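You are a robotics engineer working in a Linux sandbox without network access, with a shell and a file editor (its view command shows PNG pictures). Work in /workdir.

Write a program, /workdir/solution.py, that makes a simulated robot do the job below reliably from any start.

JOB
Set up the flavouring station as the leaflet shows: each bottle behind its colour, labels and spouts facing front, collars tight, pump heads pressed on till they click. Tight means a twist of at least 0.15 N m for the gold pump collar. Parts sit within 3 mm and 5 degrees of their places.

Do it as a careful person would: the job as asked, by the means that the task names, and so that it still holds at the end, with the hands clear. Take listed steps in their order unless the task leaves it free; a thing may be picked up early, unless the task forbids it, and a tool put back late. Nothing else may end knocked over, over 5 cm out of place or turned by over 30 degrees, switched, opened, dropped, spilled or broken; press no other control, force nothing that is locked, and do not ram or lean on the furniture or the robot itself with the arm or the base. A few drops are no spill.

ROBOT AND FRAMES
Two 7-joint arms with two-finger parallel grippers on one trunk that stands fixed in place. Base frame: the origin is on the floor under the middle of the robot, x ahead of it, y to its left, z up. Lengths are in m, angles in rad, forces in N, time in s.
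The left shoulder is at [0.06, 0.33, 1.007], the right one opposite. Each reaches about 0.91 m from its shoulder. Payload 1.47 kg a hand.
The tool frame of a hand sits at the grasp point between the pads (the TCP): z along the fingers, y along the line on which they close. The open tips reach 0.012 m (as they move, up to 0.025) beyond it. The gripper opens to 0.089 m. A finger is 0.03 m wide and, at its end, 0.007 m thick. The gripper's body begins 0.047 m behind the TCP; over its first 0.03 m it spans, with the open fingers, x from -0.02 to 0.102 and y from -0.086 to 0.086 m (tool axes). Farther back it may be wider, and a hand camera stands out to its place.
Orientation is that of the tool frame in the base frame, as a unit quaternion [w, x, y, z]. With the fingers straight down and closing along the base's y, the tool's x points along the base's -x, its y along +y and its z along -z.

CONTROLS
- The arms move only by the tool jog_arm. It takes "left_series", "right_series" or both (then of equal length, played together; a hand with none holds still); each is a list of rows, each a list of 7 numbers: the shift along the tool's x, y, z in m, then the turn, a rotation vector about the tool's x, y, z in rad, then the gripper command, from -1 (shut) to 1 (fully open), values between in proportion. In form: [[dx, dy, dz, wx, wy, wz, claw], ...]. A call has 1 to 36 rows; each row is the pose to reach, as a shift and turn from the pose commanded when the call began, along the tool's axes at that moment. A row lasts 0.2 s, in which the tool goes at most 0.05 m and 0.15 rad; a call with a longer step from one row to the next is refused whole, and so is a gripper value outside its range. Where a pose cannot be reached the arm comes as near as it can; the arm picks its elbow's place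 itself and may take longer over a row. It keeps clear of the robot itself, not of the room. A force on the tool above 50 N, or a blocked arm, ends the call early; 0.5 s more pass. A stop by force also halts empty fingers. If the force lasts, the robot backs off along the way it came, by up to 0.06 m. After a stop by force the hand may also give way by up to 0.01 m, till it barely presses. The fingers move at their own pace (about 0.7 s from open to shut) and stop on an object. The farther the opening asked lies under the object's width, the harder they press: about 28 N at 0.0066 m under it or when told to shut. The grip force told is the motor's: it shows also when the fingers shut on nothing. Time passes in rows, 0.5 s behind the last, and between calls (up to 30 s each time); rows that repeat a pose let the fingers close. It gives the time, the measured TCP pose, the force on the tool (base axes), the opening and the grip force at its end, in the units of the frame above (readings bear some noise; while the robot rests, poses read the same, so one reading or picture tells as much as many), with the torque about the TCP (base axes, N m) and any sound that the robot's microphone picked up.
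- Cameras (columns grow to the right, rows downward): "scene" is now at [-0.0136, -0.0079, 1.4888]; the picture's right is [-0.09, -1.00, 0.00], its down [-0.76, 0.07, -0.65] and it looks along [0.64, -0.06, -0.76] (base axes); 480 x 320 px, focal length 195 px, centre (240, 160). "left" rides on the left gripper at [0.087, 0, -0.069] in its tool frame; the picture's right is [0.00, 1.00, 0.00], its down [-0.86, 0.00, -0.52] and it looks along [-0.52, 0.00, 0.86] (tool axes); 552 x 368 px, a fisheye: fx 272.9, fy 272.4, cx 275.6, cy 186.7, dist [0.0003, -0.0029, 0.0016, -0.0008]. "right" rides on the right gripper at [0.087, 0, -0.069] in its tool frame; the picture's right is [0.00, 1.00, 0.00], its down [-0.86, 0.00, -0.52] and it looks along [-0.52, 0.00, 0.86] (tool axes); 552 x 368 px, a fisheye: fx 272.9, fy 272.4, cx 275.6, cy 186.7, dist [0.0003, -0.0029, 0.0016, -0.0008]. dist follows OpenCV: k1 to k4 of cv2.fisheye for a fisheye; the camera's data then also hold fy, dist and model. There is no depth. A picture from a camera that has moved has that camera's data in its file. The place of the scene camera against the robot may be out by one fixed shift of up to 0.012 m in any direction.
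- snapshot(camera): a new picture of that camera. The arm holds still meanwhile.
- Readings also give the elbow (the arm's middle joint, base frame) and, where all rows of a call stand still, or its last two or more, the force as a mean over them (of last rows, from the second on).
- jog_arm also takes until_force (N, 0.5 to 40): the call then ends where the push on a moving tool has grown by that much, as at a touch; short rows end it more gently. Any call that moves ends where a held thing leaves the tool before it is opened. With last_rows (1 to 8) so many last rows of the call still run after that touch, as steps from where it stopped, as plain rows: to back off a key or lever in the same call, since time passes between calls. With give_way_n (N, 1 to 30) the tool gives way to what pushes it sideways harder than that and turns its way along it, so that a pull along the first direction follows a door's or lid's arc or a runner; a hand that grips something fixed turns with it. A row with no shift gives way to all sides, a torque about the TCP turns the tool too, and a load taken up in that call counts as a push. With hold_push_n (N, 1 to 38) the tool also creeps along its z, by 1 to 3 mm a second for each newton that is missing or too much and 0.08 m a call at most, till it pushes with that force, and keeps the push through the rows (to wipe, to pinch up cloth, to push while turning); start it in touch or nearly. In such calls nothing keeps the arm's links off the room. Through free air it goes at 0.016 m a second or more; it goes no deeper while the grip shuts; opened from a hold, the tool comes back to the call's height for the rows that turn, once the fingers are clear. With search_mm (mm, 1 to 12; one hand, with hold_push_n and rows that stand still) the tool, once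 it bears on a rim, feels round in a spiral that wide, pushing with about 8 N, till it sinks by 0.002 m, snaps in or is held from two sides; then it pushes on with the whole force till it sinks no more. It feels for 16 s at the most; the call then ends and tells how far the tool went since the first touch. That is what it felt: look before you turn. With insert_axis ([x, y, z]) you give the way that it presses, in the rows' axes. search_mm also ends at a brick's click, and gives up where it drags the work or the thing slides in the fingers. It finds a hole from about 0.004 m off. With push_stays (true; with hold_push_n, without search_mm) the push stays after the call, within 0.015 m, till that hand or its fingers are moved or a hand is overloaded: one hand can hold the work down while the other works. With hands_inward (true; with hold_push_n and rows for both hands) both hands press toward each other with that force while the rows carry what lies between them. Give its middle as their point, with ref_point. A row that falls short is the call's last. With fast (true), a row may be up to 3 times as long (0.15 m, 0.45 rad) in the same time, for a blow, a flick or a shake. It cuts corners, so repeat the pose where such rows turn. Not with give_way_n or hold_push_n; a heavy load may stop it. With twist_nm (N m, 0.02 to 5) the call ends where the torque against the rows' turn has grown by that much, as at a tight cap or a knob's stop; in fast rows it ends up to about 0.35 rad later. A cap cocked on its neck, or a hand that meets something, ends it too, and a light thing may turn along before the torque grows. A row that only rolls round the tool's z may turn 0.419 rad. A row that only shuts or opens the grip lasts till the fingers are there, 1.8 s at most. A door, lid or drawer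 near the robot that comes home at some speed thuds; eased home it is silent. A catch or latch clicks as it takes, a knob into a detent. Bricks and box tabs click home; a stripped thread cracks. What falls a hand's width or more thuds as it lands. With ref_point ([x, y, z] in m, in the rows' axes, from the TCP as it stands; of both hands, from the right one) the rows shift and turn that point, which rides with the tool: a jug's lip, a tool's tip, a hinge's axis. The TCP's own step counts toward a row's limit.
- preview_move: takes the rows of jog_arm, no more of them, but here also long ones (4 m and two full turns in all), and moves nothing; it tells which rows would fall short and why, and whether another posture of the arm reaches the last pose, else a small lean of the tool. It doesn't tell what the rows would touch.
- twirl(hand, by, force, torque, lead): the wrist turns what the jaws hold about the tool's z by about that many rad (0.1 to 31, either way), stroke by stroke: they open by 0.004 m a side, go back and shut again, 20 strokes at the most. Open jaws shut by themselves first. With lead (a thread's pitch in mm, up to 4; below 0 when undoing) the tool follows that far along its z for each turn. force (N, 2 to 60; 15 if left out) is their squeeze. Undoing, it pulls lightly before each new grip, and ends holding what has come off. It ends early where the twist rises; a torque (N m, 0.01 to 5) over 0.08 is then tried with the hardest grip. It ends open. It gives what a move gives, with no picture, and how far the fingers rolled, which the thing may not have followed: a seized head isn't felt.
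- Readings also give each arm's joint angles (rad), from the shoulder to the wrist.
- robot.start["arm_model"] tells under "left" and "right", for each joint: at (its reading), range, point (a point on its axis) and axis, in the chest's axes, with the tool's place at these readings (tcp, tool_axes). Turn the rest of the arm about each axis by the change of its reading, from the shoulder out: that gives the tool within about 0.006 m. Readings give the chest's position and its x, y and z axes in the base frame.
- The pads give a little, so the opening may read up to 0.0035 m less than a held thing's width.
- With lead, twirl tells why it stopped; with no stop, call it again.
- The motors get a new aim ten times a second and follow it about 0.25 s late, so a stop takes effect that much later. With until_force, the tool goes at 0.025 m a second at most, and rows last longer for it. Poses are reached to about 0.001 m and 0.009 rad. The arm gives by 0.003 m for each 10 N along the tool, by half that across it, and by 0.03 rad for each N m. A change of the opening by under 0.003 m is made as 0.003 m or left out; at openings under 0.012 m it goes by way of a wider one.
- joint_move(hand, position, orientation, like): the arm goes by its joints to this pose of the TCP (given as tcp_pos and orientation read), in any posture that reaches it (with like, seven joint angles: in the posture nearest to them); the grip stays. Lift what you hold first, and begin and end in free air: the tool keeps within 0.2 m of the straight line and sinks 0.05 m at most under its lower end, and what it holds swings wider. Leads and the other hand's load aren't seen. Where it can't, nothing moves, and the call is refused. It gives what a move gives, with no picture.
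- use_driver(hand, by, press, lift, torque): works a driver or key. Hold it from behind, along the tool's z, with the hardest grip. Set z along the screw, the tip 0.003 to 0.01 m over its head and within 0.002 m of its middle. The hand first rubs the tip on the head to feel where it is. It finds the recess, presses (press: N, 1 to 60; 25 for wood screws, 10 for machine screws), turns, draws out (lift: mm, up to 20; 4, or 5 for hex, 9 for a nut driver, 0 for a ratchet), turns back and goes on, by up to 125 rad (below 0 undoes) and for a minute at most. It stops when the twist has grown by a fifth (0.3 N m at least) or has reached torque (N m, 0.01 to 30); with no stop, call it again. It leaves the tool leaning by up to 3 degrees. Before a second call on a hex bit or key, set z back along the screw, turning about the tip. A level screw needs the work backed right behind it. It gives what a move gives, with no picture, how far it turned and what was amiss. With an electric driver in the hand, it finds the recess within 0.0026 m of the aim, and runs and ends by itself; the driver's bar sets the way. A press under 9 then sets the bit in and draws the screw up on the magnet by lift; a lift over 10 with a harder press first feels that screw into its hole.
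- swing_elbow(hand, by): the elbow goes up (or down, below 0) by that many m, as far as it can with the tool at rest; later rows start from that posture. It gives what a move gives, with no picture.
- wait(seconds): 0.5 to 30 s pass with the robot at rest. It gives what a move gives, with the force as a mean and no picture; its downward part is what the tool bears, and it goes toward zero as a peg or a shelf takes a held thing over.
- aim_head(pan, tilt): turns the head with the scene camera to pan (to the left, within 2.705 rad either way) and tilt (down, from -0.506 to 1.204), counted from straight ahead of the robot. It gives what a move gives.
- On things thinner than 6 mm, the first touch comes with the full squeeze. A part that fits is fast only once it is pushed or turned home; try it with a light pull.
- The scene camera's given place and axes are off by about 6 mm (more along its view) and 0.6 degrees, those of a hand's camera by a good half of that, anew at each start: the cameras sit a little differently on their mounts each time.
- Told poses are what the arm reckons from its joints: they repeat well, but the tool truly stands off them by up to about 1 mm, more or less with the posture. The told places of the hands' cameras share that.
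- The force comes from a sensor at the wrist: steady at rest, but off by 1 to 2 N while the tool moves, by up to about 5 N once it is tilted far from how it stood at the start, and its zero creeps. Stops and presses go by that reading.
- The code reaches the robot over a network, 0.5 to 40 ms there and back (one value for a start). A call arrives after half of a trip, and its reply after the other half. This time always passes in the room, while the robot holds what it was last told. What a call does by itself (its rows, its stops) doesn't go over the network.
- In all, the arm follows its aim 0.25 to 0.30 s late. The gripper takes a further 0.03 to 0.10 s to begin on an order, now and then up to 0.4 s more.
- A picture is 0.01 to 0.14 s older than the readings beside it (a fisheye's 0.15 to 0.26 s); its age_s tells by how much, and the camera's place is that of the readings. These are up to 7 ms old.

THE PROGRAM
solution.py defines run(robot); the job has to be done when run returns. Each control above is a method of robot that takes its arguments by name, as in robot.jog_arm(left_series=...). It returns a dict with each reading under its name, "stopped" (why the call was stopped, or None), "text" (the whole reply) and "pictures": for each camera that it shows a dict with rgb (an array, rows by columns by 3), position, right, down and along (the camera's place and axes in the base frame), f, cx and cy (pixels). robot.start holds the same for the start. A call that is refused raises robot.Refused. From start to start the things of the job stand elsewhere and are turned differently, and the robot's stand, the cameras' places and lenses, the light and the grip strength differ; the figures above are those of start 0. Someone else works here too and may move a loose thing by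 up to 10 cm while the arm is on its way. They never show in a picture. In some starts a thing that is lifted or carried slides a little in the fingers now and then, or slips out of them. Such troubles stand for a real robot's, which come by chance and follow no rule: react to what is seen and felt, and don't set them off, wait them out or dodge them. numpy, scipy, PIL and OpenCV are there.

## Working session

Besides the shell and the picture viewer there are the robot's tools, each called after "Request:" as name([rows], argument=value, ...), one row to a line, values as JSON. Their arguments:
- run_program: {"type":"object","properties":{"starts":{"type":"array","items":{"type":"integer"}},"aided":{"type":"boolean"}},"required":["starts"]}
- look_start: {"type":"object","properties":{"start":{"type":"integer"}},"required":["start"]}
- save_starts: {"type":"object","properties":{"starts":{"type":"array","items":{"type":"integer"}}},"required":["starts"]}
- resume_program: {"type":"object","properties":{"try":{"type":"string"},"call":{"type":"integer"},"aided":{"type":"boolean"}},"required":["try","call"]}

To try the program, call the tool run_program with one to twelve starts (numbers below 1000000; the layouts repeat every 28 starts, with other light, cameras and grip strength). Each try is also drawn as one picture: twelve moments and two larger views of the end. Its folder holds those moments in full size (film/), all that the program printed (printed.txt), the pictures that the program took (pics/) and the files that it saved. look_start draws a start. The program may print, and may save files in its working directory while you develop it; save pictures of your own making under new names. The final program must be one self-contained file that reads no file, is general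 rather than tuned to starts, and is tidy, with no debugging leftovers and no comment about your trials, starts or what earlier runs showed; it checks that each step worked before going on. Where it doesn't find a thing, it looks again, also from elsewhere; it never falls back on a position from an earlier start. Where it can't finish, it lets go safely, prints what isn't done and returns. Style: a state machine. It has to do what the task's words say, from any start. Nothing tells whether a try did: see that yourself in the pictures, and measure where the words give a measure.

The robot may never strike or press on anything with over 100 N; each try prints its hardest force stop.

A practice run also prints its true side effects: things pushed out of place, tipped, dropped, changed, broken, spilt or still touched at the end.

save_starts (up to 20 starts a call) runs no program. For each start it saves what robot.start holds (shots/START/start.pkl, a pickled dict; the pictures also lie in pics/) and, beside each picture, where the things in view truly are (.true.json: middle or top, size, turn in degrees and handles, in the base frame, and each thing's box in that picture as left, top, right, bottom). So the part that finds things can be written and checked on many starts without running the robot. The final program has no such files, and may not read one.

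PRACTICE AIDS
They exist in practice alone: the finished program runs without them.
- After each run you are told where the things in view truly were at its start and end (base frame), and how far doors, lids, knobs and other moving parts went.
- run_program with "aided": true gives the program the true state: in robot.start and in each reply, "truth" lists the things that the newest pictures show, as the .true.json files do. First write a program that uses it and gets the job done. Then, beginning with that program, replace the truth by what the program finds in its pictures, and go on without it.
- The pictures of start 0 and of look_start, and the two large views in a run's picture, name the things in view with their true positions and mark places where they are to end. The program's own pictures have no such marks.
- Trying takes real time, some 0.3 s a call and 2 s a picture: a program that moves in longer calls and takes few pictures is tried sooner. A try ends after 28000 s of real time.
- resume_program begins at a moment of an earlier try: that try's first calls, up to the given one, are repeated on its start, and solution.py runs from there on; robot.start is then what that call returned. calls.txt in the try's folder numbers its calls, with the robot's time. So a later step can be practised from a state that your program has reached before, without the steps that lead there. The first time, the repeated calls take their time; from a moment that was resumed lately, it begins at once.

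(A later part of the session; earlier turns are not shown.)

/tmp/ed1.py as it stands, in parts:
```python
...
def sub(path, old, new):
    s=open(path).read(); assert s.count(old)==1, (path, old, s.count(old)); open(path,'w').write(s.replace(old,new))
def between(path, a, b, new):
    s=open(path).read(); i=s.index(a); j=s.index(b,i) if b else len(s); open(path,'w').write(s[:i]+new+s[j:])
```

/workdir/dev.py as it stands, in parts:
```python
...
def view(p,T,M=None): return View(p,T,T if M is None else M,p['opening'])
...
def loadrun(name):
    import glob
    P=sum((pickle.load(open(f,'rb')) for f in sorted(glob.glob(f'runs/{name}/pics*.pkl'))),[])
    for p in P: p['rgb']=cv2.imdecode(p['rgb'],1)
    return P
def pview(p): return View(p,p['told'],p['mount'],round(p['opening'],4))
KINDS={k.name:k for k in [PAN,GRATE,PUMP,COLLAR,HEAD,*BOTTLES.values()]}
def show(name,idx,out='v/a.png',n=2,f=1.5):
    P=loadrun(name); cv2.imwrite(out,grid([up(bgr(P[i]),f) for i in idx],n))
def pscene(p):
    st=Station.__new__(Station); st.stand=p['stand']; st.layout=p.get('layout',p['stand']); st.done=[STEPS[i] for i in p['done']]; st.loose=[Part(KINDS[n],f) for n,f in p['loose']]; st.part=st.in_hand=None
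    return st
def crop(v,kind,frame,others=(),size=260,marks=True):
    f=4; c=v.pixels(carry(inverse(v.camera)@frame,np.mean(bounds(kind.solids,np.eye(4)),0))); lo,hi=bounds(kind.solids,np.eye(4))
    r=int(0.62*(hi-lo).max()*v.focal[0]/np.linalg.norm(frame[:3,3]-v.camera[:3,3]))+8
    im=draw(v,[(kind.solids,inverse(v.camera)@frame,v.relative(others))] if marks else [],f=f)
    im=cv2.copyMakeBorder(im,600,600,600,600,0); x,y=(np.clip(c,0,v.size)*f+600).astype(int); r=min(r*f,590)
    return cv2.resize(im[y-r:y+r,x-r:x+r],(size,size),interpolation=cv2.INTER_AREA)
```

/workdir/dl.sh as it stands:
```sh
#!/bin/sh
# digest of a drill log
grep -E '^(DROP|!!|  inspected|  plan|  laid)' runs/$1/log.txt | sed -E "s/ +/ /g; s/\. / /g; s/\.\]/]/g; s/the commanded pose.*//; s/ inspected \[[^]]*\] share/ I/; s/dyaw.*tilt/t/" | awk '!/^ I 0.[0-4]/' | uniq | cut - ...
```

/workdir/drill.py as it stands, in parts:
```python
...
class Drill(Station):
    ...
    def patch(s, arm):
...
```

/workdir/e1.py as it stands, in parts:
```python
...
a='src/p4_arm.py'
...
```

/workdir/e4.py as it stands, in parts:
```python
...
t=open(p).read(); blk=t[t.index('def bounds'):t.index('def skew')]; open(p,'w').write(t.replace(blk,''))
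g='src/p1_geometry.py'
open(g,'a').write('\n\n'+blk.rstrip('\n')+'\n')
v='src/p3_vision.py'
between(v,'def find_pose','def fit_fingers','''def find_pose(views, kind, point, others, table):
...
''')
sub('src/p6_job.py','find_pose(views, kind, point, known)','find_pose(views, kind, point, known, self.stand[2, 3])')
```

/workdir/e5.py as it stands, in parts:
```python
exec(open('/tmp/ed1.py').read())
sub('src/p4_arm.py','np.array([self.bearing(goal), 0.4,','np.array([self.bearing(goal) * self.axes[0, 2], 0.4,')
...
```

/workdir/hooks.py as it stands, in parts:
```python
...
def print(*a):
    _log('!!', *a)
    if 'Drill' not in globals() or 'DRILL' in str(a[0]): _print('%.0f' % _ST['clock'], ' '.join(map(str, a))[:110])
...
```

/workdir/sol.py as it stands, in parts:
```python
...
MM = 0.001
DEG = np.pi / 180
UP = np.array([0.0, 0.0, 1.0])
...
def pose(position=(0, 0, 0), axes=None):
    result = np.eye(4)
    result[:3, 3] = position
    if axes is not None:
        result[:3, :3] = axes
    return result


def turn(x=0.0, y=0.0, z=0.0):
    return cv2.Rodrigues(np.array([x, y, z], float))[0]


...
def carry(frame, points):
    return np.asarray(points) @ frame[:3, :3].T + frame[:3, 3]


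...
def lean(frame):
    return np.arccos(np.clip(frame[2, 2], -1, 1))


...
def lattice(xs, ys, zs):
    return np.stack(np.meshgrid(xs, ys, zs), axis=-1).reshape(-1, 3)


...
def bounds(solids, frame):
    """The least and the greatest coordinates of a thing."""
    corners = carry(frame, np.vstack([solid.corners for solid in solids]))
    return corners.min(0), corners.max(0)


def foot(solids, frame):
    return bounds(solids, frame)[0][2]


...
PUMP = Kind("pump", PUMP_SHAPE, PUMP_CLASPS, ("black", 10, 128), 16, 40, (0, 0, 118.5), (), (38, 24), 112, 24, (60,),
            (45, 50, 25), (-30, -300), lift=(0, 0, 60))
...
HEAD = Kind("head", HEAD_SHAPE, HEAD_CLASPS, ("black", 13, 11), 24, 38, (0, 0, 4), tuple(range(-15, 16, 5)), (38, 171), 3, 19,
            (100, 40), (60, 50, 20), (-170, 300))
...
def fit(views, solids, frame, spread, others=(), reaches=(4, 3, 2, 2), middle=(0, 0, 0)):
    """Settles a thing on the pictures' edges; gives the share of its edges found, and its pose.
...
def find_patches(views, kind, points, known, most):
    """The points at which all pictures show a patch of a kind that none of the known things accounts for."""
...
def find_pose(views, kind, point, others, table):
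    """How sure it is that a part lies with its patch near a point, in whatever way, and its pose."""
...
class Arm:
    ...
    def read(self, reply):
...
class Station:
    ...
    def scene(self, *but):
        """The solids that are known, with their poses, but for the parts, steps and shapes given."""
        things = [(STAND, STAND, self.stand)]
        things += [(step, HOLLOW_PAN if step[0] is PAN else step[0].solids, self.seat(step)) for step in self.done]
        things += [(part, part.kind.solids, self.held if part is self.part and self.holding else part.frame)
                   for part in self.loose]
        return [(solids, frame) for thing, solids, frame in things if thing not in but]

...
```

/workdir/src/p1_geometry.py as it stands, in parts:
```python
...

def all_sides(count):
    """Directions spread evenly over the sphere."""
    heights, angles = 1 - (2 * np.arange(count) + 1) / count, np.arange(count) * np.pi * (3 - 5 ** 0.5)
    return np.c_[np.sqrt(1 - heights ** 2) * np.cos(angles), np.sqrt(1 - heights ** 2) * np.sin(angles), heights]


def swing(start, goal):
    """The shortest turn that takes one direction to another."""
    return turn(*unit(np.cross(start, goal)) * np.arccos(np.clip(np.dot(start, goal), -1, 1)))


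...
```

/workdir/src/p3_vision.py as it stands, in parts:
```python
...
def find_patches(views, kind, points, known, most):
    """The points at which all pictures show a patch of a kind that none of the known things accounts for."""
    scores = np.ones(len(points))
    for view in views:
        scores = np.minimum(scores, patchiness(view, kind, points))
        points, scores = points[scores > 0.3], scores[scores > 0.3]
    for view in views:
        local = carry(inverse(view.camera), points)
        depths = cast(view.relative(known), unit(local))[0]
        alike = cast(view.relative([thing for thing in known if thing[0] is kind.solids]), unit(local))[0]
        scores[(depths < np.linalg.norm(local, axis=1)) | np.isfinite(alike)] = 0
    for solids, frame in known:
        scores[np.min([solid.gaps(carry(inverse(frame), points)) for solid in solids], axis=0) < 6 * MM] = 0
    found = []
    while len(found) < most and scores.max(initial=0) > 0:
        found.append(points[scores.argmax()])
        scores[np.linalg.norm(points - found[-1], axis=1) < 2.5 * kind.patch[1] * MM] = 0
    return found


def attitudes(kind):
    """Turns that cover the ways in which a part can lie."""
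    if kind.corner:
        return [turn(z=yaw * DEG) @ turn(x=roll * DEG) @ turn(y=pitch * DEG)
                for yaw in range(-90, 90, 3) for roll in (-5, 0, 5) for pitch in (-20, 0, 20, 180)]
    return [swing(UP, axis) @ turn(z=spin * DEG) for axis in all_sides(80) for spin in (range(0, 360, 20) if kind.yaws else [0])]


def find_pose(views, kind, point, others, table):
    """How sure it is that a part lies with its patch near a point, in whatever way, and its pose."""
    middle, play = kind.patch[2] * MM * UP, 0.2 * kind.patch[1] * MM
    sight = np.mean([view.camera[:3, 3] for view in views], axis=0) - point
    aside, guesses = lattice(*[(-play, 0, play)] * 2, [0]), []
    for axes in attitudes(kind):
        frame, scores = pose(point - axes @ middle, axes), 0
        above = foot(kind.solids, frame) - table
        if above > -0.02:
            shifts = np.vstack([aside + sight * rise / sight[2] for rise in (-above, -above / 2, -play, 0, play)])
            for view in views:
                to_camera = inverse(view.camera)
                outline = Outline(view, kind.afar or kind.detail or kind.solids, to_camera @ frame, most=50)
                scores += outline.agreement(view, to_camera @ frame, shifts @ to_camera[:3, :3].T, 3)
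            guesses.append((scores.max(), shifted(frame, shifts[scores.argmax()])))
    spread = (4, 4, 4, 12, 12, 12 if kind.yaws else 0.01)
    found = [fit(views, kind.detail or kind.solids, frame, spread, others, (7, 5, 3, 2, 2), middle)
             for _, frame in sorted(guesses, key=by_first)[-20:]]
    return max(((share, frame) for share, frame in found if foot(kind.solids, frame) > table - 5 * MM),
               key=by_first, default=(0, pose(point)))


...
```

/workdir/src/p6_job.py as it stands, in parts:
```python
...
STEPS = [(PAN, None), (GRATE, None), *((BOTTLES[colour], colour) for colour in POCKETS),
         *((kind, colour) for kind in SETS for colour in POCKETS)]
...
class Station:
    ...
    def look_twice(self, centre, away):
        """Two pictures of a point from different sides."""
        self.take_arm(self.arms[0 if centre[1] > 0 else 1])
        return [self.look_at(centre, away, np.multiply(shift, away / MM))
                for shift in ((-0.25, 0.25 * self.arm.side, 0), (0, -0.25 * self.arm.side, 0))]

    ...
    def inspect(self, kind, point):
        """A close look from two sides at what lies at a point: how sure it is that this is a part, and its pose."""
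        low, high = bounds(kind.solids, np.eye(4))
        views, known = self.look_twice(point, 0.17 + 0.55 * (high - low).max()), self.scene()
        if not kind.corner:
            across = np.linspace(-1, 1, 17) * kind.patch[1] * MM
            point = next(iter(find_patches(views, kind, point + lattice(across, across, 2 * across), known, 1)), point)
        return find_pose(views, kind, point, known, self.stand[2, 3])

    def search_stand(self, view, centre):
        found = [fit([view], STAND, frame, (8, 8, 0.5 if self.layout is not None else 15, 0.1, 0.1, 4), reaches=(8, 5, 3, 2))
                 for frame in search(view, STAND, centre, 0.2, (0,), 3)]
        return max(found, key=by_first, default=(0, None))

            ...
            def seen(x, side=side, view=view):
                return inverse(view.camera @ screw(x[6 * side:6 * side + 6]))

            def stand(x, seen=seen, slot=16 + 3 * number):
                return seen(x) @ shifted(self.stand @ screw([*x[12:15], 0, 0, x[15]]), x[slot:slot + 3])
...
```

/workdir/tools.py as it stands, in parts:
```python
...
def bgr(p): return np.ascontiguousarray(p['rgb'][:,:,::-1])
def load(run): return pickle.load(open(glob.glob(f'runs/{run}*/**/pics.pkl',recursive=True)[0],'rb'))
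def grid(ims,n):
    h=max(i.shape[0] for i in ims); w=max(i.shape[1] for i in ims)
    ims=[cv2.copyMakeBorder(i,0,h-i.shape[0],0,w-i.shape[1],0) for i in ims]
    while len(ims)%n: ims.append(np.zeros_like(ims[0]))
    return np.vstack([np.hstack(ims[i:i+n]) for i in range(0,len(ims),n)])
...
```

View /workdir/v/a.png

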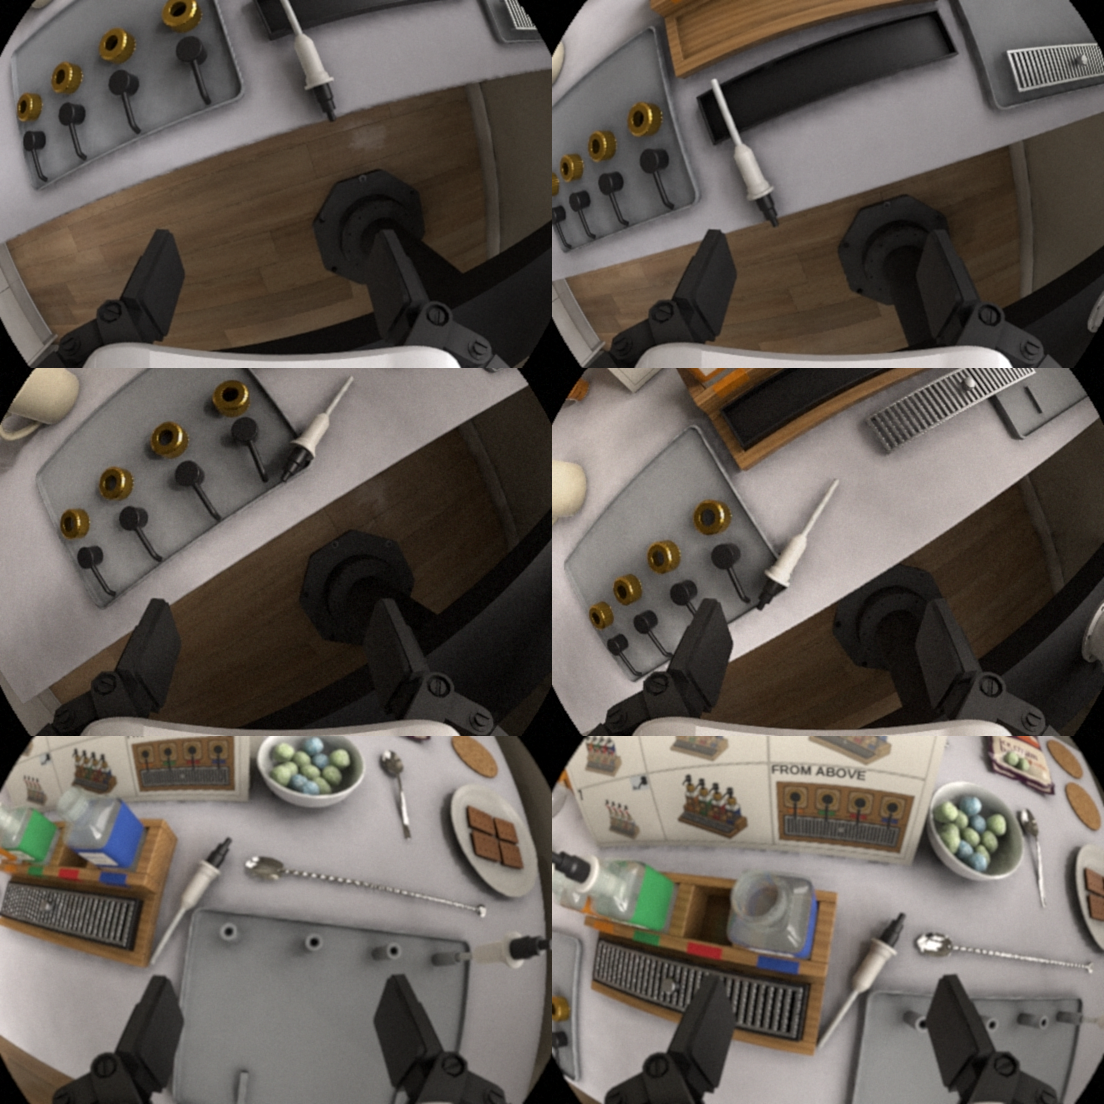

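```bash
cd /workdir; ./dl.sh 019_start10 1 400 | grep -v '^ I 0.[45]' | cut -c1-125 | awk '/DROP|FAILED|OK/{n=0} n++<9' | head -70; grep -n -A12 '^DROP red' runs/019_start10/log.txt | cut -c1-120 | head -5;  grep -E 'inspected|pic [0-9]+|^[A-Z]' runs/019_start10/log.txt | awk '/^DROP red/{f=1} f' | head -50 | cut -c1-130 | tr '\n' ';' | sed 's/  */ /g'
```

```text
DROP red bottle [-87.7 228.2 131.8]
!! bring: drill drop
 plan left w 48 yaw -110 tilt 25 -> yaw -100 tilt -50 lean 15 heading -10
 laid lean 15 heading -10 foot -2.7
!! a red bottle is nowhere to be seen
!! DRILL FAILED red bottle 2
DROP pump on the orange bottle [-97.3 13.5 64.7]
!! bring: drill drop
 I 0.76 at [-127 94.4 16.6] z [-35 93 7] x [88 30 38] [ 0.4 -1.4 2.2] t 86.1/85
 plan left w 16 yaw 110 tilt -25 -> yaw -10 tilt 60 lean 1 heading -115
!! pick_up: the fingers do not hold the pump
 I 0.78 at [-127.2 94.5 16 ] z [-35 94 7] x [93 33 18] [ 0.1 -1.4 1.5] t 86.0/85
 plan left w 17 yaw 111 tilt -25 -> yaw -10 tilt 60 lean 1 heading -115
!! insert: the pump catches 37 mm above its place
 laid lean 86 heading 121 foot 1.8
!! DRILL FAILED pump on the orange bottle 15
DROP pump on the green bottle [-119.1 -9 61.2]
!! bring: drill drop
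 I 0.77 at [-135.9 95.7 16.4] z [-27 96 7] x [95 25 18] [ 0.2 -0.8 1.8] t 85.8/85
 plan left w 16 yaw 106 tilt -25 -> yaw -20 tilt 60 lean 1 heading -125
!! pick_up: the fingers do not hold the pump
 I 0.70 at [-84.6 40.3 18 ] z [17 98 6] x [ 97 -16 -17] [-0.2 -1.8 4 ] t 86.5/85
 plan left w 16 yaw 81 tilt -25 -> yaw -20 tilt 63 lean 1 heading -110
!! pick_up: the fingers met something on the way to the pump
 I 0.61 at [-84.4 40.2 18.9] z [17 98 6] x [ 97 -16 -17] [ 0.2 -2 4.8] t 86.4/85
!! DRILL FAILED pump on the green bottle 15
DROP collar on the blue bottle [-102.7 444.1 52.9]
!! bring: drill drop
 I 0.88 at [-97 438.1 15.1] z [ -1 0 100] x [100 -0 1] [-0.1 -0.1 0.9] t 0.8/0
!! DRILL OK collar on the blue bottle 1
DROP head on the blue bottle [-147.6 428.6 53.1]
!! bring: drill drop
 plan left w 24 yaw -5 tilt -5 -> yaw 0 tilt 63 lean 13 heading -0
!! pick_up: the fingers do not hold the head
!! pick_up: no hand gets at the head as it lies
 I 0.60 at [ 129.2 -220 13.1] z [95 23 20] x [ 19 6 -98] [ 303.1 -640.3 20.8] t 78.3/90
 I 0.65 at [ 51 -45.5 43.8] z [-88 -1 -48] x [-47 17 87] [ 237.3 -469 13 ] t 118.4/90
!! pick_up: no hand gets at the head as it lies
 I 0.64 at [ 54.5 -51 33.8] z [ -1 -92 38] x [ 24 -37 -90] [ 225.9 -462.9 39.8] t 67.5/90
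!! DRILL FAILED head on the blue bottle 15
405:DROP red bottle [-87.7 228.2 131.8]
406-  #298 386.6 jog_ l n=4  [648.1 292.1 984.3] F [-0.3 -0.2 -0.3] T 0.04 -0.04 0.02 op 60.4 J [-0.   0.1  0.1  2.  -0.
407-  #299 387.8 jog_ l n=3  [648.2 292.3 984.2] F [-0.1 -0.4 -0.3] T 0.06 -0.02 0.03 op 60.4 J [-0.   0.1  0.1  2.  -0.
408-  #300 389.4 jog_ l n=2  [648.2 292.3 984.2] F [-0.3 -0.2 -0.3] T 0.03 -0.04 0.01 op 0.0 J [-0.   0.1  0.1  2.  -0.1
409-!! bring: drill drop
DROP red bottle [-87.7 228.2 131.8];RECOVER ('red bottle', 'red');CHECK_STAND ('red bottle', 'red'); #309 pic 34;SEEK ('red bottle', 'red'); #314 pic 35; #319 pic 36; #325 pic 37; #331 pic 38; inspected [683.4 450.9 788.5] share 0.52 at [-61.9 337.9 28.2] z [35. 94. -0.] x [ 94. -35. -0.] [-1.4 -2.3 -0.6] dyaw -123.1 ; #337 pic 39; #341 pic 40; inspected [660. 419.7 850.9] share 0.51 at [-61. 339.7 28.1] z [34. 94. 7.] x [ 94. -34. -3.] [-0.5 -0.5 -1.1] dyaw -121.5 ; #347 pic 41; #353 pic 42; inspected [738. 99.9 804.1] share 0.36 at [ 21.3 -28.3 25.8] z [99. 17. 1.] x [ 7. -45. 89.] [ 80.3 -364.2 -3. ] dyaw 1; #359 pic 43; #363 pic 44; inspected [706.8 123.3 866.5] share 0.23 at [-35.3 21.2 107.8] z [16. 96. 23.] x [-97. 20. -16.] [ 27.8 -319.1 77.9] dyaw 5; #368 pic 45; #373 pic 46;JUDGE ('red bottle', 'red');PICK_UP ('red bottle', 'red');SEEK ('red bottle', 'red'); #405 pic 47; #410 pic 48; #415 pic 49; #420 pic 50; #424 pic 51; #428 pic 52; inspected [711. 76.1 835.3] share 0.24 at [ -8.4 -45.7 34.6] z [-96. -2. -27.] x [-20. 74. 65.] [139.4 -32. -26.8] dyaw 5; #435 pic 53; #440 pic 54; #447 pic 55; #452 pic 56; #462 pic 57; #468 pic 58; #474 pic 59; #480 pic 60; #489 pic 61; #495 pic 62; #504 pic 63; #510 pic 64;CHOOSE ('blue bottle', 'blue');LOCATE ('blue bottle', 'blue'); #521 pic 65;CLOSE_IN ('blue bottle',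 'blue'); #524 pic 66;GRASP ('blue bottle', 'blue'); #531 pic 67;
```

```bash
cd /workdir; python3 -c "
from dev import *
show('019_start10',[37,38,47,48],f=1.0)
P=loadrun('019_start10'); print([t for t in P[37]['truth'] if 'cherry' in t['name']],[t for t in P[47]['truth'] if 'cherry' in t['name']])"; grep -A22 '  plan left w 48' runs/019_start10/log.txt | cut -c1-130 | sed 's/  */ /g' | tail -5;  grep -B6 -A4 'laid lean 15' runs/019_start10/log.txt | cut -c1-130 | sed 's/  */ /g'
```

```text
[{'name': 'square cherry bottle', 'centre': [0.676, 0.44, 0.778], 'size': [0.048, 0.048, 0.124], 'yaw': 13.0, 'tilt': 90, 'foot_top_z': [0.754, 0.802]}] [{'name': 'square cherry bottle', 'centre': [0.597, 0.091, 0.812], 'size': [0.048, 0.048, 0.124], 'yaw': -100.0, 'tilt': 0, 'foot_top_z': [0.75, 0.874]}]
 #391 522.3 join l n=0 [599. 277.8 883.3] F [-0.5 -0.6 -1.4] T 0.12 -0.08 0.00 op 48.1 J [ 0.2 0.3 -0. 1.9 -0.3 1. -1.5] 
 #392 523.5 join l n=0 [599. 189.9 883.5] F [ 0.2 -0.5 -1.8] T 0.09 0.01 0.05 op 48.1 J [ 0.6 0.5 -0.2 1.7 -0.5 1.2 -1.1] 
 #393 524.8 join l n=0 [599.6 102. 884.9] F [-0.7 -1.3 -2.7] T 0.22 -0.09 -0.01 op 48.1 J [ 0.9 0.8 -0.3 1.3 -0.5 1.5 -1. ] 
 #394 531.4 jog_ l n=29 {'until_force': 3.5} [599.1 101. 830.2] F [ 0. -0.8 -0.9] T 0.21 -0.03 0.09 op 48.1 J [ 0.9 0.9 -0.3 
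 #395 532.4 jog_ l n=2 [599.1 101. 830.2] F [-0.2 -0.9 -1.2] T 0.24 -0.07 0.05 op 48.1 J [ 0.9 0.9 -0.3 1.3 -0.5 1.4 -0.9] 
 #390 521.0 join l n=0 [599.1 365. 883. ] F [-0.5 -0.1 -1.1] T 0.06 -0.08 0.02 op 48.1 J [-0.2 0.4 0.1 1.8 0.1 1. -2. ] 
 #391 522.3 join l n=0 [599. 277.8 883.3] F [-0.5 -0.6 -1.4] T 0.12 -0.08 0.00 op 48.1 J [ 0.2 0.3 -0. 1.9 -0.3 1. -1.5] 
 #392 523.5 join l n=0 [599. 189.9 883.5] F [ 0.2 -0.5 -1.8] T 0.09 0.01 0.05 op 48.1 J [ 0.6 0.5 -0.2 1.7 -0.5 1.2 -1.1] 
 #393 524.8 join l n=0 [599.6 102. 884.9] F [-0.7 -1.3 -2.7] T 0.22 -0.09 -0.01 op 48.1 J [ 0.9 0.8 -0.3 1.3 -0.5 1.5 -1. ] 
 #394 531.4 jog_ l n=29 {'until_force': 3.5} [599.1 101. 830.2] F [ 0. -0.8 -0.9] T 0.21 -0.03 0.09 op 48.1 J [ 0.9 0.9 -0.3 
 #395 532.4 jog_ l n=2 [599.1 101. 830.2] F [-0.2 -0.9 -1.2] T 0.24 -0.07 0.05 op 48.1 J [ 0.9 0.9 -0.3 1.3 -0.5 1.4 -0.9] 
 laid lean 15 heading -10 foot -2.7
 #396 533.5 jog_ l n=2 [599.1 101. 830.2] F [-0.1 -0.8 -1. ] T 0.18 -0.04 0.04 op 62.3 J [ 0.9 0.9 -0.3 1.3 -0.5 1.4 -0.9] 
 #397 535.1 jog_ l n=5 [599.1 101.4 880.3] F [ 0.3 -0.9 -0.7] T 0.18 0.01 0.08 op 62.3 J [ 0.9 0.8 -0.3 1.3 -0.6 1.5 -1. ] 
 cpu pick_up 7.5
SEEK ('red bottle', 'red')
```

View /workdir/v/a.png

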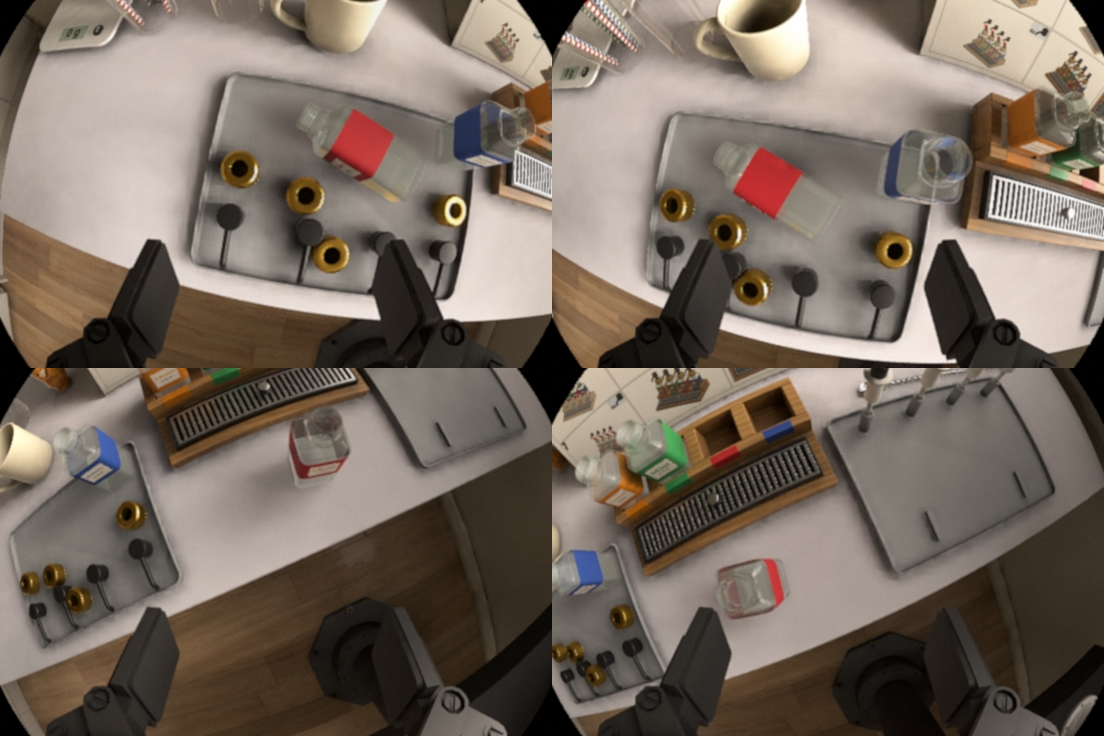

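```bash
cd /workdir
grep -E 'inspected|pic [0-9]+|^DROP|plan' runs/019_start10/log.txt | awk '/^DROP head/{f=1} f' | head -24 | cut -c1-135 | sed 's/  */ /g; s/#[0-9]* //' | tr '\n' ';' ; python3 -c "
from dev import *
P=loadrun('019_start10'); i=[k for k,p in enumerate(P) if p['step']==17 and p['tag']=='look_twice'][0]; print(i,[(n,(f[:3,3]*1e3).round()) for n,f in P[i]['loose'] if n=='head'])
cv2.imwrite('v/a.png',grid([bgr(P[k]) for k in range(i,i+4)],2))"
```

```text
DROP head on the blue bottle [-147.6 428.6 53.1]; pic 447; pic 448; pic 449; pic 450; pic 451; inspected [635.8 341.1 765.1] share 0.36 at [-106.7 225.8 21.1] z [-24. -94. -25.] x [ 9. 24. -97.] [ 65.3 -200.4 28.6] dyaw ; pic 452; pic 453; inspected [620.2 481.5 788.5] share 0.32 at [-112.1 379.8 18.4] z [-23. -19. 96.] x [97. 6. 25.] [ 40.2 -42.9 0.5] dyaw 70.1 t; pic 454; pic 455; inspected [581.2 536.1 772.9] share 0.39 at [-157.7 438.5 14.3] z [89. 45. -1.] x [ -2. 1. -100.] [14.5 16.5 22.5] dyaw 92.7 t; pic 456; pic 457; inspected [592.9 508.8 835.3] share 0.34 at [-142.2 414.3 109.6] z [-44. 15. 88.] x [85. 37. 36.] [ 12.1 -15.1 89.2] dyaw 84.9 t; pic 458; pic 459; pic 460; pic 461; inspected [652.5 142.4 780.7] share 0.46 at [-82.4 40.2 15. ] z [-24. 95. 17.] x [ 13. 21. -97.] [ 90.6 -385.3 22.5] dyaw 159; pic 462; pic 463; inspected [562.8 -40.9 765.1] share 0.29 at [-190.4 -152.3 9.9] z [ 8. 16. 98.] x [-99. -5. 9.] [ 7.7 -573.2 -4.8] dyaw -11;120 [('head', array([590., 395., 753.])), ('head', array([590., 319., 753.])), ('head', array([589., 471., 753.]))]
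```

View /workdir/v/a.png

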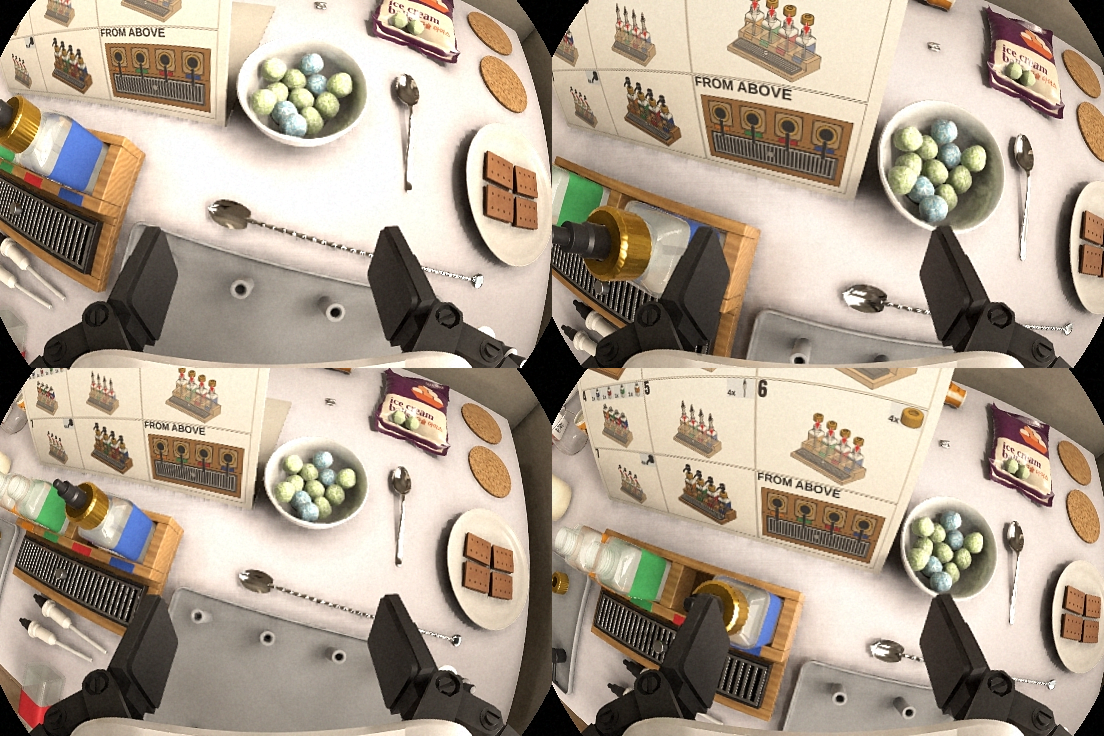

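```bash
cd /workdir; sed -i "s/sorted(glob.glob(f'runs\/{name}\/pics\*.pkl'))/sorted(glob.glob(f'runs\/{name}\/pics*.pkl'),key=lambda f:(len(f),f))/" dev.py; python3 -c "
from dev import *
P=loadrun('019_start10')
cv2.imwrite('v/a.png',grid([bgr(P[k]) for k in (448,449,454,455)],2))"
```

```text
(no output)
```

View /workdir/v/a.png

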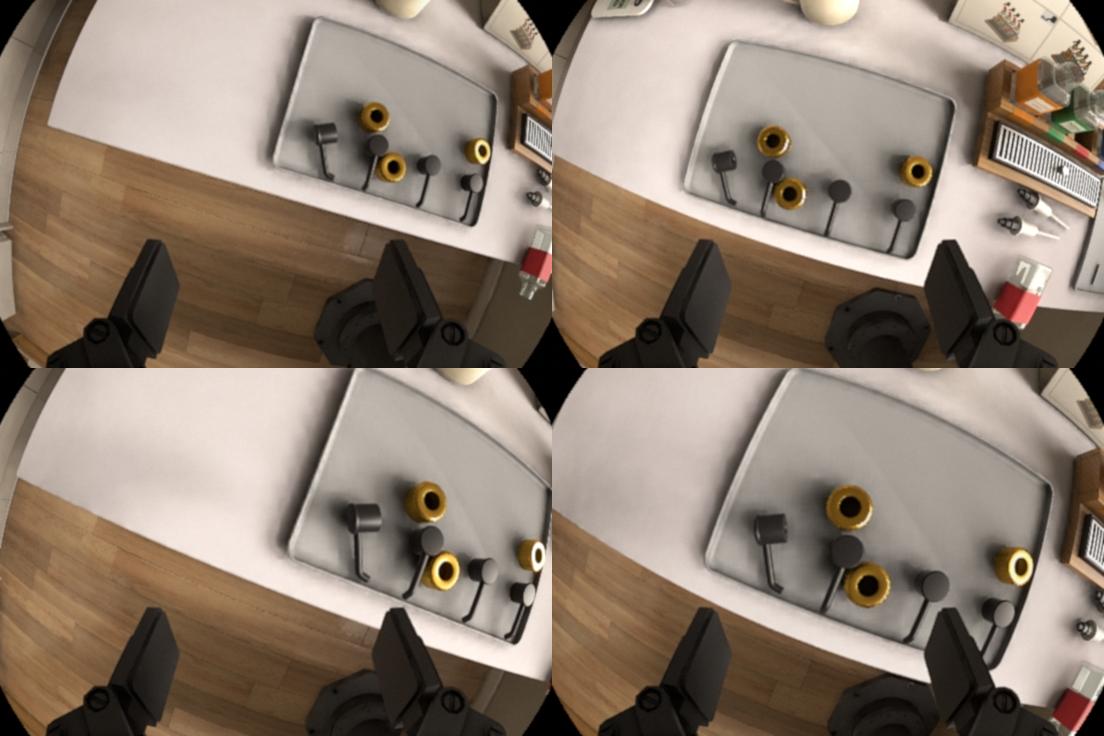

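```bash
cd /workdir; cat > s10.py <<'E'
from dev import *
P=loadrun('019_start10'); i=454; kind=HEAD
p=P[i]; V=[pview(P[j]) for j in (i,i+1)]; st=pscene(p); known=st.scene(); point=p['note']
print([t for t in p['truth'] if 'head' in t['name']],point,p['stand'][:3,3])
across = np.linspace(-1, 1, 17) * kind.patch[1] * MM
pt = next(iter(find_patches(V, kind, point + lattice(across, across, 2 * across), known, 1)), point); print(pt*1e3)
sh,F=find_pose(V,kind,pt,known,p['stand'][2,3]); print(sh,F)
out=[crop(v,kind,F,known,size=300) for v in V]
best=[]
for yaw in range(-40,41,10):
  for roll in (90,-90):
    A=turn(z=yaw*DEG)@turn(y=-8*DEG)@turn(x=roll*DEG); F=pose(np.r_[pt[:2],.766]-A@(0,0,.011),A)
    best.append(fit(V,kind.solids,F,(4,4,4,12,12,12),known,(7,5,3,2,2),(0,0,.011)))
sh,F=max(best,key=by_first); print(sh,F,carry(F,(0,0,.011)),foot(kind.solids,F))
out+=[crop(v,kind,F,known,size=300) for v in V]
cv2.imwrite('v/a.png',grid(out,4))
E
python3 s10.py
```

```text
[{'name': 'black pump head', 'centre': [0.565, 0.524, 0.762], 'size': [0.024, 0.067, 0.022], 'yaw': -155.0, 'tilt': 90, 'foot_top_z': [0.745, 0.78]}] [0.58 0.54 0.77] [0.74 0.1  0.75]
[582.87 545.84 753.35]
0.3902213077087263 [[-0.02 -0.45  0.89  0.57]
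 [ 0.01  0.89  0.45  0.54]
 [-1.    0.02 -0.01  0.76]
 [ 0.    0.    0.    1.  ]]
0.30932634262226133 [[ 0.9   0.1   0.42  0.58]
 [ 0.43 -0.1  -0.9   0.56]
 [-0.04  0.99 -0.13  0.76]
 [ 0.    0.    0.    1.  ]] [0.58 0.55 0.76] 0.747019120335435
```

View /workdir/v/a.png

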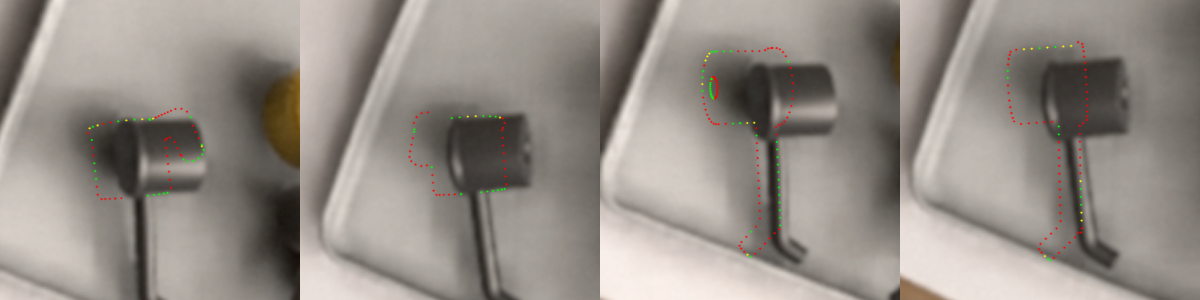

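```bash
cd /workdir; cat > /tmp/e.py <<'E'
exec(open('/tmp/ed1.py').read())
p='src/p3_vision.py'
sub(p,'for pitch in (-20, 0, 20, 180)]','for pitch in (-20, 0, 20)]')
between(p,'''    middle, play = kind.patch[2]''','''            for view in views:
                to_camera''','''    middle, across = kind.patch[2] * MM * UP, np.linspace(-1, 1, 5) * max(0.45 * kind.patch[1], 6) * MM
    sight = np.mean([view.camera[:3, 3] for view in views], axis=0) - point
    aside, guesses = lattice(across, across, [0]), []
    for axes in attitudes(kind):
        frame, scores = pose(point - axes @ middle, axes), 0
        above = foot(kind.solids, frame) - table
        if above > -0.03:
            rises = np.arange(max(2 * MM - above, -0.032), 0.033, 8 * MM)[:6]
            shifts = np.vstack([aside + sight * rise / sight[2] for rise in rises])
''')
p='src/p6_job.py'
between(p,'''        views, known = self.look_twice(point''','''    def search_stand''','''        views = self.look_twice(point, 0.17 + 0.55 * (high - low).max(), kind.slant)
        return find_pose(views, kind, point, self.scene(), self.stand[2, 3])

''')
E
python3 /tmp/e.py; ./build.sh; cat > s11.py <<'E'
# collect a test set of close looks at true strays
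from dev import *
import glob
N={'drip pan':'drip pan','grate':'grate','orange bottle':'caramel','green bottle':'mint','red bottle':'cherry','blue bottle':'blueberry','pump':'tube','collar':'collar','head':'head'}
C=[]
for run in sorted(glob.glob('runs/01[89]_start*')):
    P=loadrun(run[5:]); seen=[]
    for i,p in enumerate(P[:-1]):
        if p['tag']=='look_twice' and p['step'] is not None and P[i+1]['tag']=='look_twice' and np.allclose(p['note'],P[i+1]['note']) and p['note'][2]>p['stand'][2,3]+0.001 and not (i and P[i-1]['tag']=='look_twice' and np.allclose(P[i-1]['note'],p['note'])):
            k=STEPS[p['step']][0]; T=[t for t in p['truth'] or [] if N[k.name] in t['name']]
            if not T: continue
            t=min(T,key=lambda t:np.linalg.norm(np.array(t['centre'])-p['note']))
            if np.linalg.norm(np.array(t['centre'])-p['note'])<(0.07 if k is PUMP else 0.04) and not any(n==k.name and np.linalg.norm(np.array(t['centre'])-c)<.004 and abs(t['tilt']-tt)<5 and np.linalg.norm(q-p['note'])<.012 for n,c,tt,q in seen):
                seen.append((k.name,t['centre'],t['tilt'],p['note'])); C.append((run[5:],i,k.name,t,p,P[i+1]))
pickle.dump(C,open('v/strays.pkl','wb')); print(len(C))
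E
python3 s11.py; cat > s12.py <<'E'
from dev import *
import sys,time
C=pickle.load(open('v/strays.pkl','rb'))
for run,i,name,t,p,q in C[int(sys.argv[1])::2]:
    if len(sys.argv)>2 and sys.argv[2] not in name: continue
    kind=KINDS[name]; V=[pview(p),pview(q)]; t0=time.time()
    sh,F=find_pose(V,kind,p['note'],pscene(p).scene(),p['stand'][2,3]); lo,hi=bounds(kind.solids,np.eye(4)); e=(carry(F,(lo+hi)/2)-t['centre'])*1e3
    bad=np.linalg.norm(e)>5 or abs(lean(F)/DEG-t['tilt'])>8
    print(run[2:].replace('_start','/'),i,name[:6],'%.2f'%sh,'%.0f/%d'%(lean(F)/DEG,t['tilt']),'%.0fs'%(time.time()-t0),'BAD %s'%e.round() if bad else '',end='; ',flush=True)
E
export OMP_NUM_THREADS=1; (python3 s12.py 0 > /tmp/a0.txt 2>&1 &); python3 s12.py 1 > /tmp/a1.txt 2>&1; sleep 20; cat /tmp/a0.txt /tmp/a1.txt
```

```text
80
8/1 17 head 0.78 89/89 5s ; 8/1 97 collar 0.96 1/0 2s ; 8/10 41 head 0.88 179/180 7s ; 8/10 49 head 0.88 179/180 6s ; 8/10 57 head 0.88 88/90 8s ; 8/10 66 head 0.96 1/0 7s ; 8/10 81 collar 0.92 2/0 2s ; 8/10 103 orange 0.56 75/78 10s ; 8/19 18 head 0.90 179/180 6s ; 8/19 27 head 0.57 16/11 6s BAD [-17.  23.   1.]; 8/2 17 head 0.69 94/90 7s ; 8/2 98 collar 0.89 0/0 2s ; 8/2 113 collar 0.97 1/0 2s ; 8/2 121 collar 0.96 1/0 2s ; 8/2 130 collar 0.84 88/90 2s ; 8/2 139 collar 0.85 89/90 2s ; 9/0 47 grate 0.70 4/4 5s ; 9/0 247 pump 0.48 115/0 2s BAD [36. -9.  7.]; 9/0 442 head 0.84 7/4 8s ; 9/0 450 head 0.80 179/180 6s ; 9/0 458 head 0.86 0/0 6s ; 9/0 499 head 0.84 89/90 7s ; 9/0 515 head 0.87 97/90 7s ; 9/0 523 head 0.78 92/90 9s ; 9/0 583 head 0.88 86/90 6s BAD [21. 26.  2.]; 9/0 618 head 0.75 92/90 8s BAD [ 32. -14.   3.]; 9/10 78 pump 0.76 86/85 1s ; 9/10 373 pump 0.77 86/85 1s ; 9/10 391 pump 0.61 86/85 2s BAD [ 30. -57.   5.]; 9/10 419 pump 0.75 86/85 2s BAD [ 33.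 -22.   2.]; 9/10 454 head 0.72 62/90 8s BAD [-1.  1. -1.]; 9/19 23 grate 0.66 2/0 5s ; 9/19 149 collar 0.95 2/0 2s ; 9/19 169 head 0.85 2/0 8s ; 9/5 18 drip p 0.93 6/0 3s ; 9/5 115 pump 0.81 96/95 1s ; 9/5 194 pump 0.48 109/96 1s BAD [ 32. -38.  11.]; 9/5 212 pump 0.50 105/96 1s BAD [48. 47. 13.]; 9/5 380 pump 0.80 85/85 1s ; 9/5 609 head 0.48 99/90 7s BAD [-4.  6.  7.]; 8/1 93 collar 0.81 89/90 2s ; 8/10 18 head 0.90 167/168 8s ; 8/10 45 head 0.92 179/180 6s ; 8/10 53 head 0.80 179/180 6s ; 8/10 61 head 0.88 86/90 8s ; 8/10 77 collar 0.88 88/90 2s ; 8/10 92 head 0.89 1/0 8s ; 8/10 123 orange 0.53 77/78 8s ; 8/19 23 head 0.84 179/180 6s ; 8/19 32 head 0.85 2/0 7s ; 8/2 38 head 0.55 85/90 9s ; 8/2 109 collar 0.54 169/10 2s BAD [-3.  2. 20.]; 8/2 117 collar 0.89 90/90 2s ; 8/2 126 collar 0.74 179/180 2s ; 8/2 135 collar 0.77 178/180 2s ; 9/0 40 grate 0.72 4/4 5s ; 9/0 142 pump 0.70 82/80 1s ; 9/0 438 head 0.86 11/0 9s BAD [-1.  1.  1.]; 9/0 446 head 0.84 90/90 8s ; 9/0 454 head 0.90 1/0 6s ; 9/0 495 head 0.80 0/0 8s ; 9/0 503 head 0.72 179/180 6s ; 9/0 519 head 0.75 179/180 6s ; 9/0 527 head 0.87 88/90 6s ; 9/0 614 head 0.80 178/90 6s BAD [-12.  35.   5.]; 9/10 37 red bo 0.52 90/90 8s ; 9/10 125 pump 0.48 108/85 1s BAD [-5.  1. 27.]; 9/10 378 pump 0.70 86/85 2s BAD [ 30. -57.   4.]; 9/10 401 pump 0.36 132/85 2s BAD [23. 31. 60.]; 9/10 433 collar 0.88 1/0 2s ; 9/10 496 head 0.79 90/90 6s ; 9/19 103 pump 0.86 86/85 1s ; 9/19 165 head 0.83 89/90 8s ; 9/19 173 head 0.84 3/0 7s ; 9/5 111 pump 0.51 104/95 1s BAD [ 64. -37.  12.]; 9/5 190 pump 0.49 104/96 1s BAD [ 64. -34.  13.]; 9/5 198 pump 0.85 97/96 1s ; 9/5 216 pump 0.45 106/73 1s BAD [-36. -41.  -4.]; 9/5 591 pump 0.89 86/85 1s ; 9/5 829 head 0.55 97/90 9s BAD [-8. -2. 15.]; 
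```

```bash
cd /workdir; cat > s13.py <<'E'
from dev import *
import sys
C=pickle.load(open('v/strays.pkl','rb')); out=[]
for run,i,name,t,p,q in C:
    if '%s/%d'%(run[2:].replace('_start','/'),i) in sys.argv[1:]:
        kind=KINDS[name]; V=[pview(p),pview(q)]; known=pscene(p).scene()
        sh,F=find_pose(V,kind,p['note'],known,p['stand'][2,3]); print(run,i,sh,F[:3,2],F[:3,0],1e3*(foot(kind.solids,F)-p['stand'][2,3]),(carry(F,(0,0,kind.patch[2]*MM))-p['note'])*1e3)
        out+=[crop(v,kind,F,known,size=200) for v in V]
cv2.imwrite('v/a.png',grid(out,6))
E
python3 s13.py 9/10/454 9/5/609 9/5/829 8/2/38 8/19/27 9/5/18
```

```text
018_start19 27 0.5706821008428313 [-0.24 -0.15  0.96] [-0.2  -0.96 -0.2 ] 0.681875485343042 [-4.12 -4.94  6.49]
018_start2 38 0.5469220664081378 [-0.73 -0.68  0.08] [ 0.62 -0.62  0.48] 0.28973475862814624 [ -1.62 -11.69 -10.61]
019_start10 454 0.7193513618382816 [-0.46  0.76  0.47] [0.89 0.43 0.17] 0.1073315985328227 [ 1.6  -2.21 -8.01]
019_start5 18 0.9275839767223584 [-0.1  -0.01  1.  ] [0.99 0.07 0.1 ] -4.435029100279042 [ 5.38 -9.2  -7.75]
019_start5 609 0.4797311544433232 [-0.99 -0.05 -0.16] [-0.16  0.5   0.85] 0.5058713937095005 [-8.19  5.58 23.43]
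019_start5 829 0.5479206999362547 [-0.99 -0.11 -0.13] [-0.13  0.04  0.99] 3.828077850524636 [4.28 2.07 3.  ]
```

View /workdir/v/a.png

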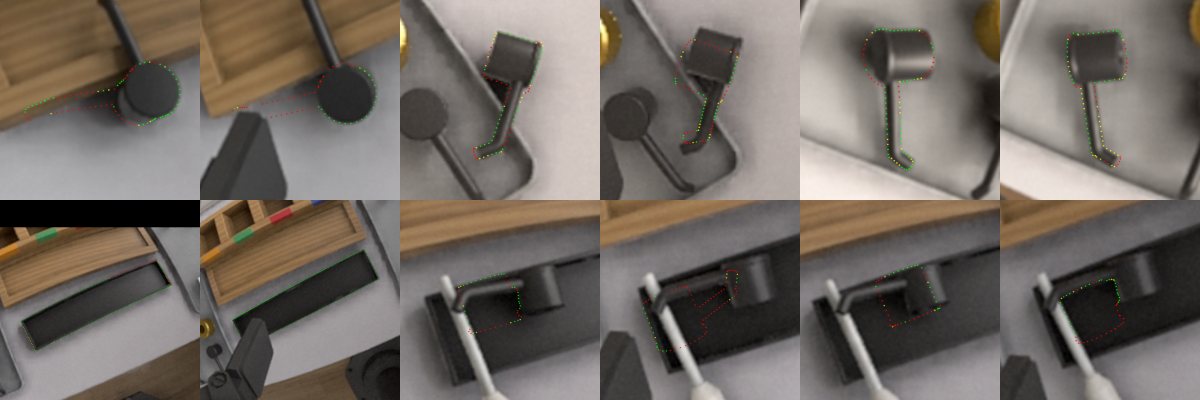

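```bash
cd /workdir; cat > /tmp/e.py <<'E'
exec(open('/tmp/ed1.py').read())
p='src/p3_vision.py'
sub(p,'''    return [swing(UP, axis) @ turn(z=spin * DEG) for axis in all_sides(80) for spin in (range(0, 360, 20) if kind.yaws else [0])]
''','''    return [turn(z=yaw) @ turn(y=slant * DEG) @ turn(z=spin * DEG) for slant in range(0, 181, 18)
            for yaw in np.linspace(0, 2 * np.pi, 1 + int(20 * np.sin(slant * DEG)), endpoint=False)
            for spin in (range(0, 360, 18) if kind.yaws else [0])]


def oddness(frame):
    """A handicap for a part that neither stands nor lies flat."""
    return 0.08 * abs(np.sin(2 * lean(frame)))
''')
sub(p,"guesses.append((scores.max(), shifted","guesses.append((scores.max() / len(views) - oddness(frame), shifted")
sub(p,"key=by_first)[-20:]]","key=by_first)[-50:]]")
sub(p,'''               key=by_first, default=(0, pose(point)))''','''               key=lambda item: item[0] - oddness(item[1]), default=(0, pose(point)))''')
between('src/p1_geometry.py','def all_sides','def swing','')
E
python3 /tmp/e.py; ./build.sh; export OMP_NUM_THREADS=1; (python3 s12.py 0 head > /tmp/a0.txt 2>&1 &); python3 s12.py 1 head > /tmp/a1.txt 2>&1; sleep 20; cat /tmp/a0.txt /tmp/a1.txt | sed 's/ head//g'; python3 s12.py 0 'orange' ; python3 s12.py 1 'bottle'
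```

```text
8/1 17 0.77 89/89 11s ; 8/10 41 0.88 179/180 13s ; 8/10 49 0.89 179/180 11s ; 8/10 57 0.89 88/90 15s ; 8/10 66 0.96 2/0 13s ; 8/19 18 0.90 179/180 11s ; 8/19 27 0.75 15/11 11s ; 8/2 17 0.71 94/90 13s ; 9/0 442 0.83 7/4 15s ; 9/0 450 0.81 179/180 12s ; 9/0 458 0.86 0/0 12s ; 9/0 499 0.84 89/90 13s ; 9/0 515 0.83 90/90 13s ; 9/0 523 0.82 92/90 17s ; 9/0 583 0.88 84/90 13s BAD [21. 26.  2.]; 9/0 618 0.77 91/90 17s BAD [ 32. -14.   3.]; 9/10 454 0.82 90/90 16s ; 9/19 169 0.85 2/0 15s ; 9/5 609 0.45 92/90 15s BAD [ 0. 16.  6.]; 8/10 18 0.91 167/168 15s ; 8/10 45 0.92 179/180 11s ; 8/10 53 0.84 5/180 11s BAD [ 11. -20.  -3.]; 8/10 61 0.88 86/90 15s ; 8/10 92 0.89 1/0 15s ; 8/19 23 0.86 179/180 11s ; 8/19 32 0.82 2/0 13s ; 8/2 38 0.55 88/90 16s BAD [-4.  6. -1.]; 9/0 438 0.87 10/0 16s BAD [-1.  1.  1.]; 9/0 446 0.84 90/90 15s ; 9/0 454 0.90 1/0 11s ; 9/0 495 0.81 0/0 14s ; 9/0 503 0.72 179/180 13s ; 9/0 519 0.75 179/180 13s ; 9/0 527 0.87 88/90 13s ; 9/0 614 0.81 178/90 13s BAD [-12.  35.   5.]; 9/10 496 0.80 89/90 12s ; 9/19 165 0.84 90/90 16s ; 9/19 173 0.85 2/0 14s ; 9/5 829 0.55 97/90 16s BAD [-8. -2. 15.]; 8/10 103 orange 0.54 76/78 19s ; 8/10 123 orange 0.53 77/78 15s ; 9/10 37 red bo 0.52 90/90 13s ; 
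```

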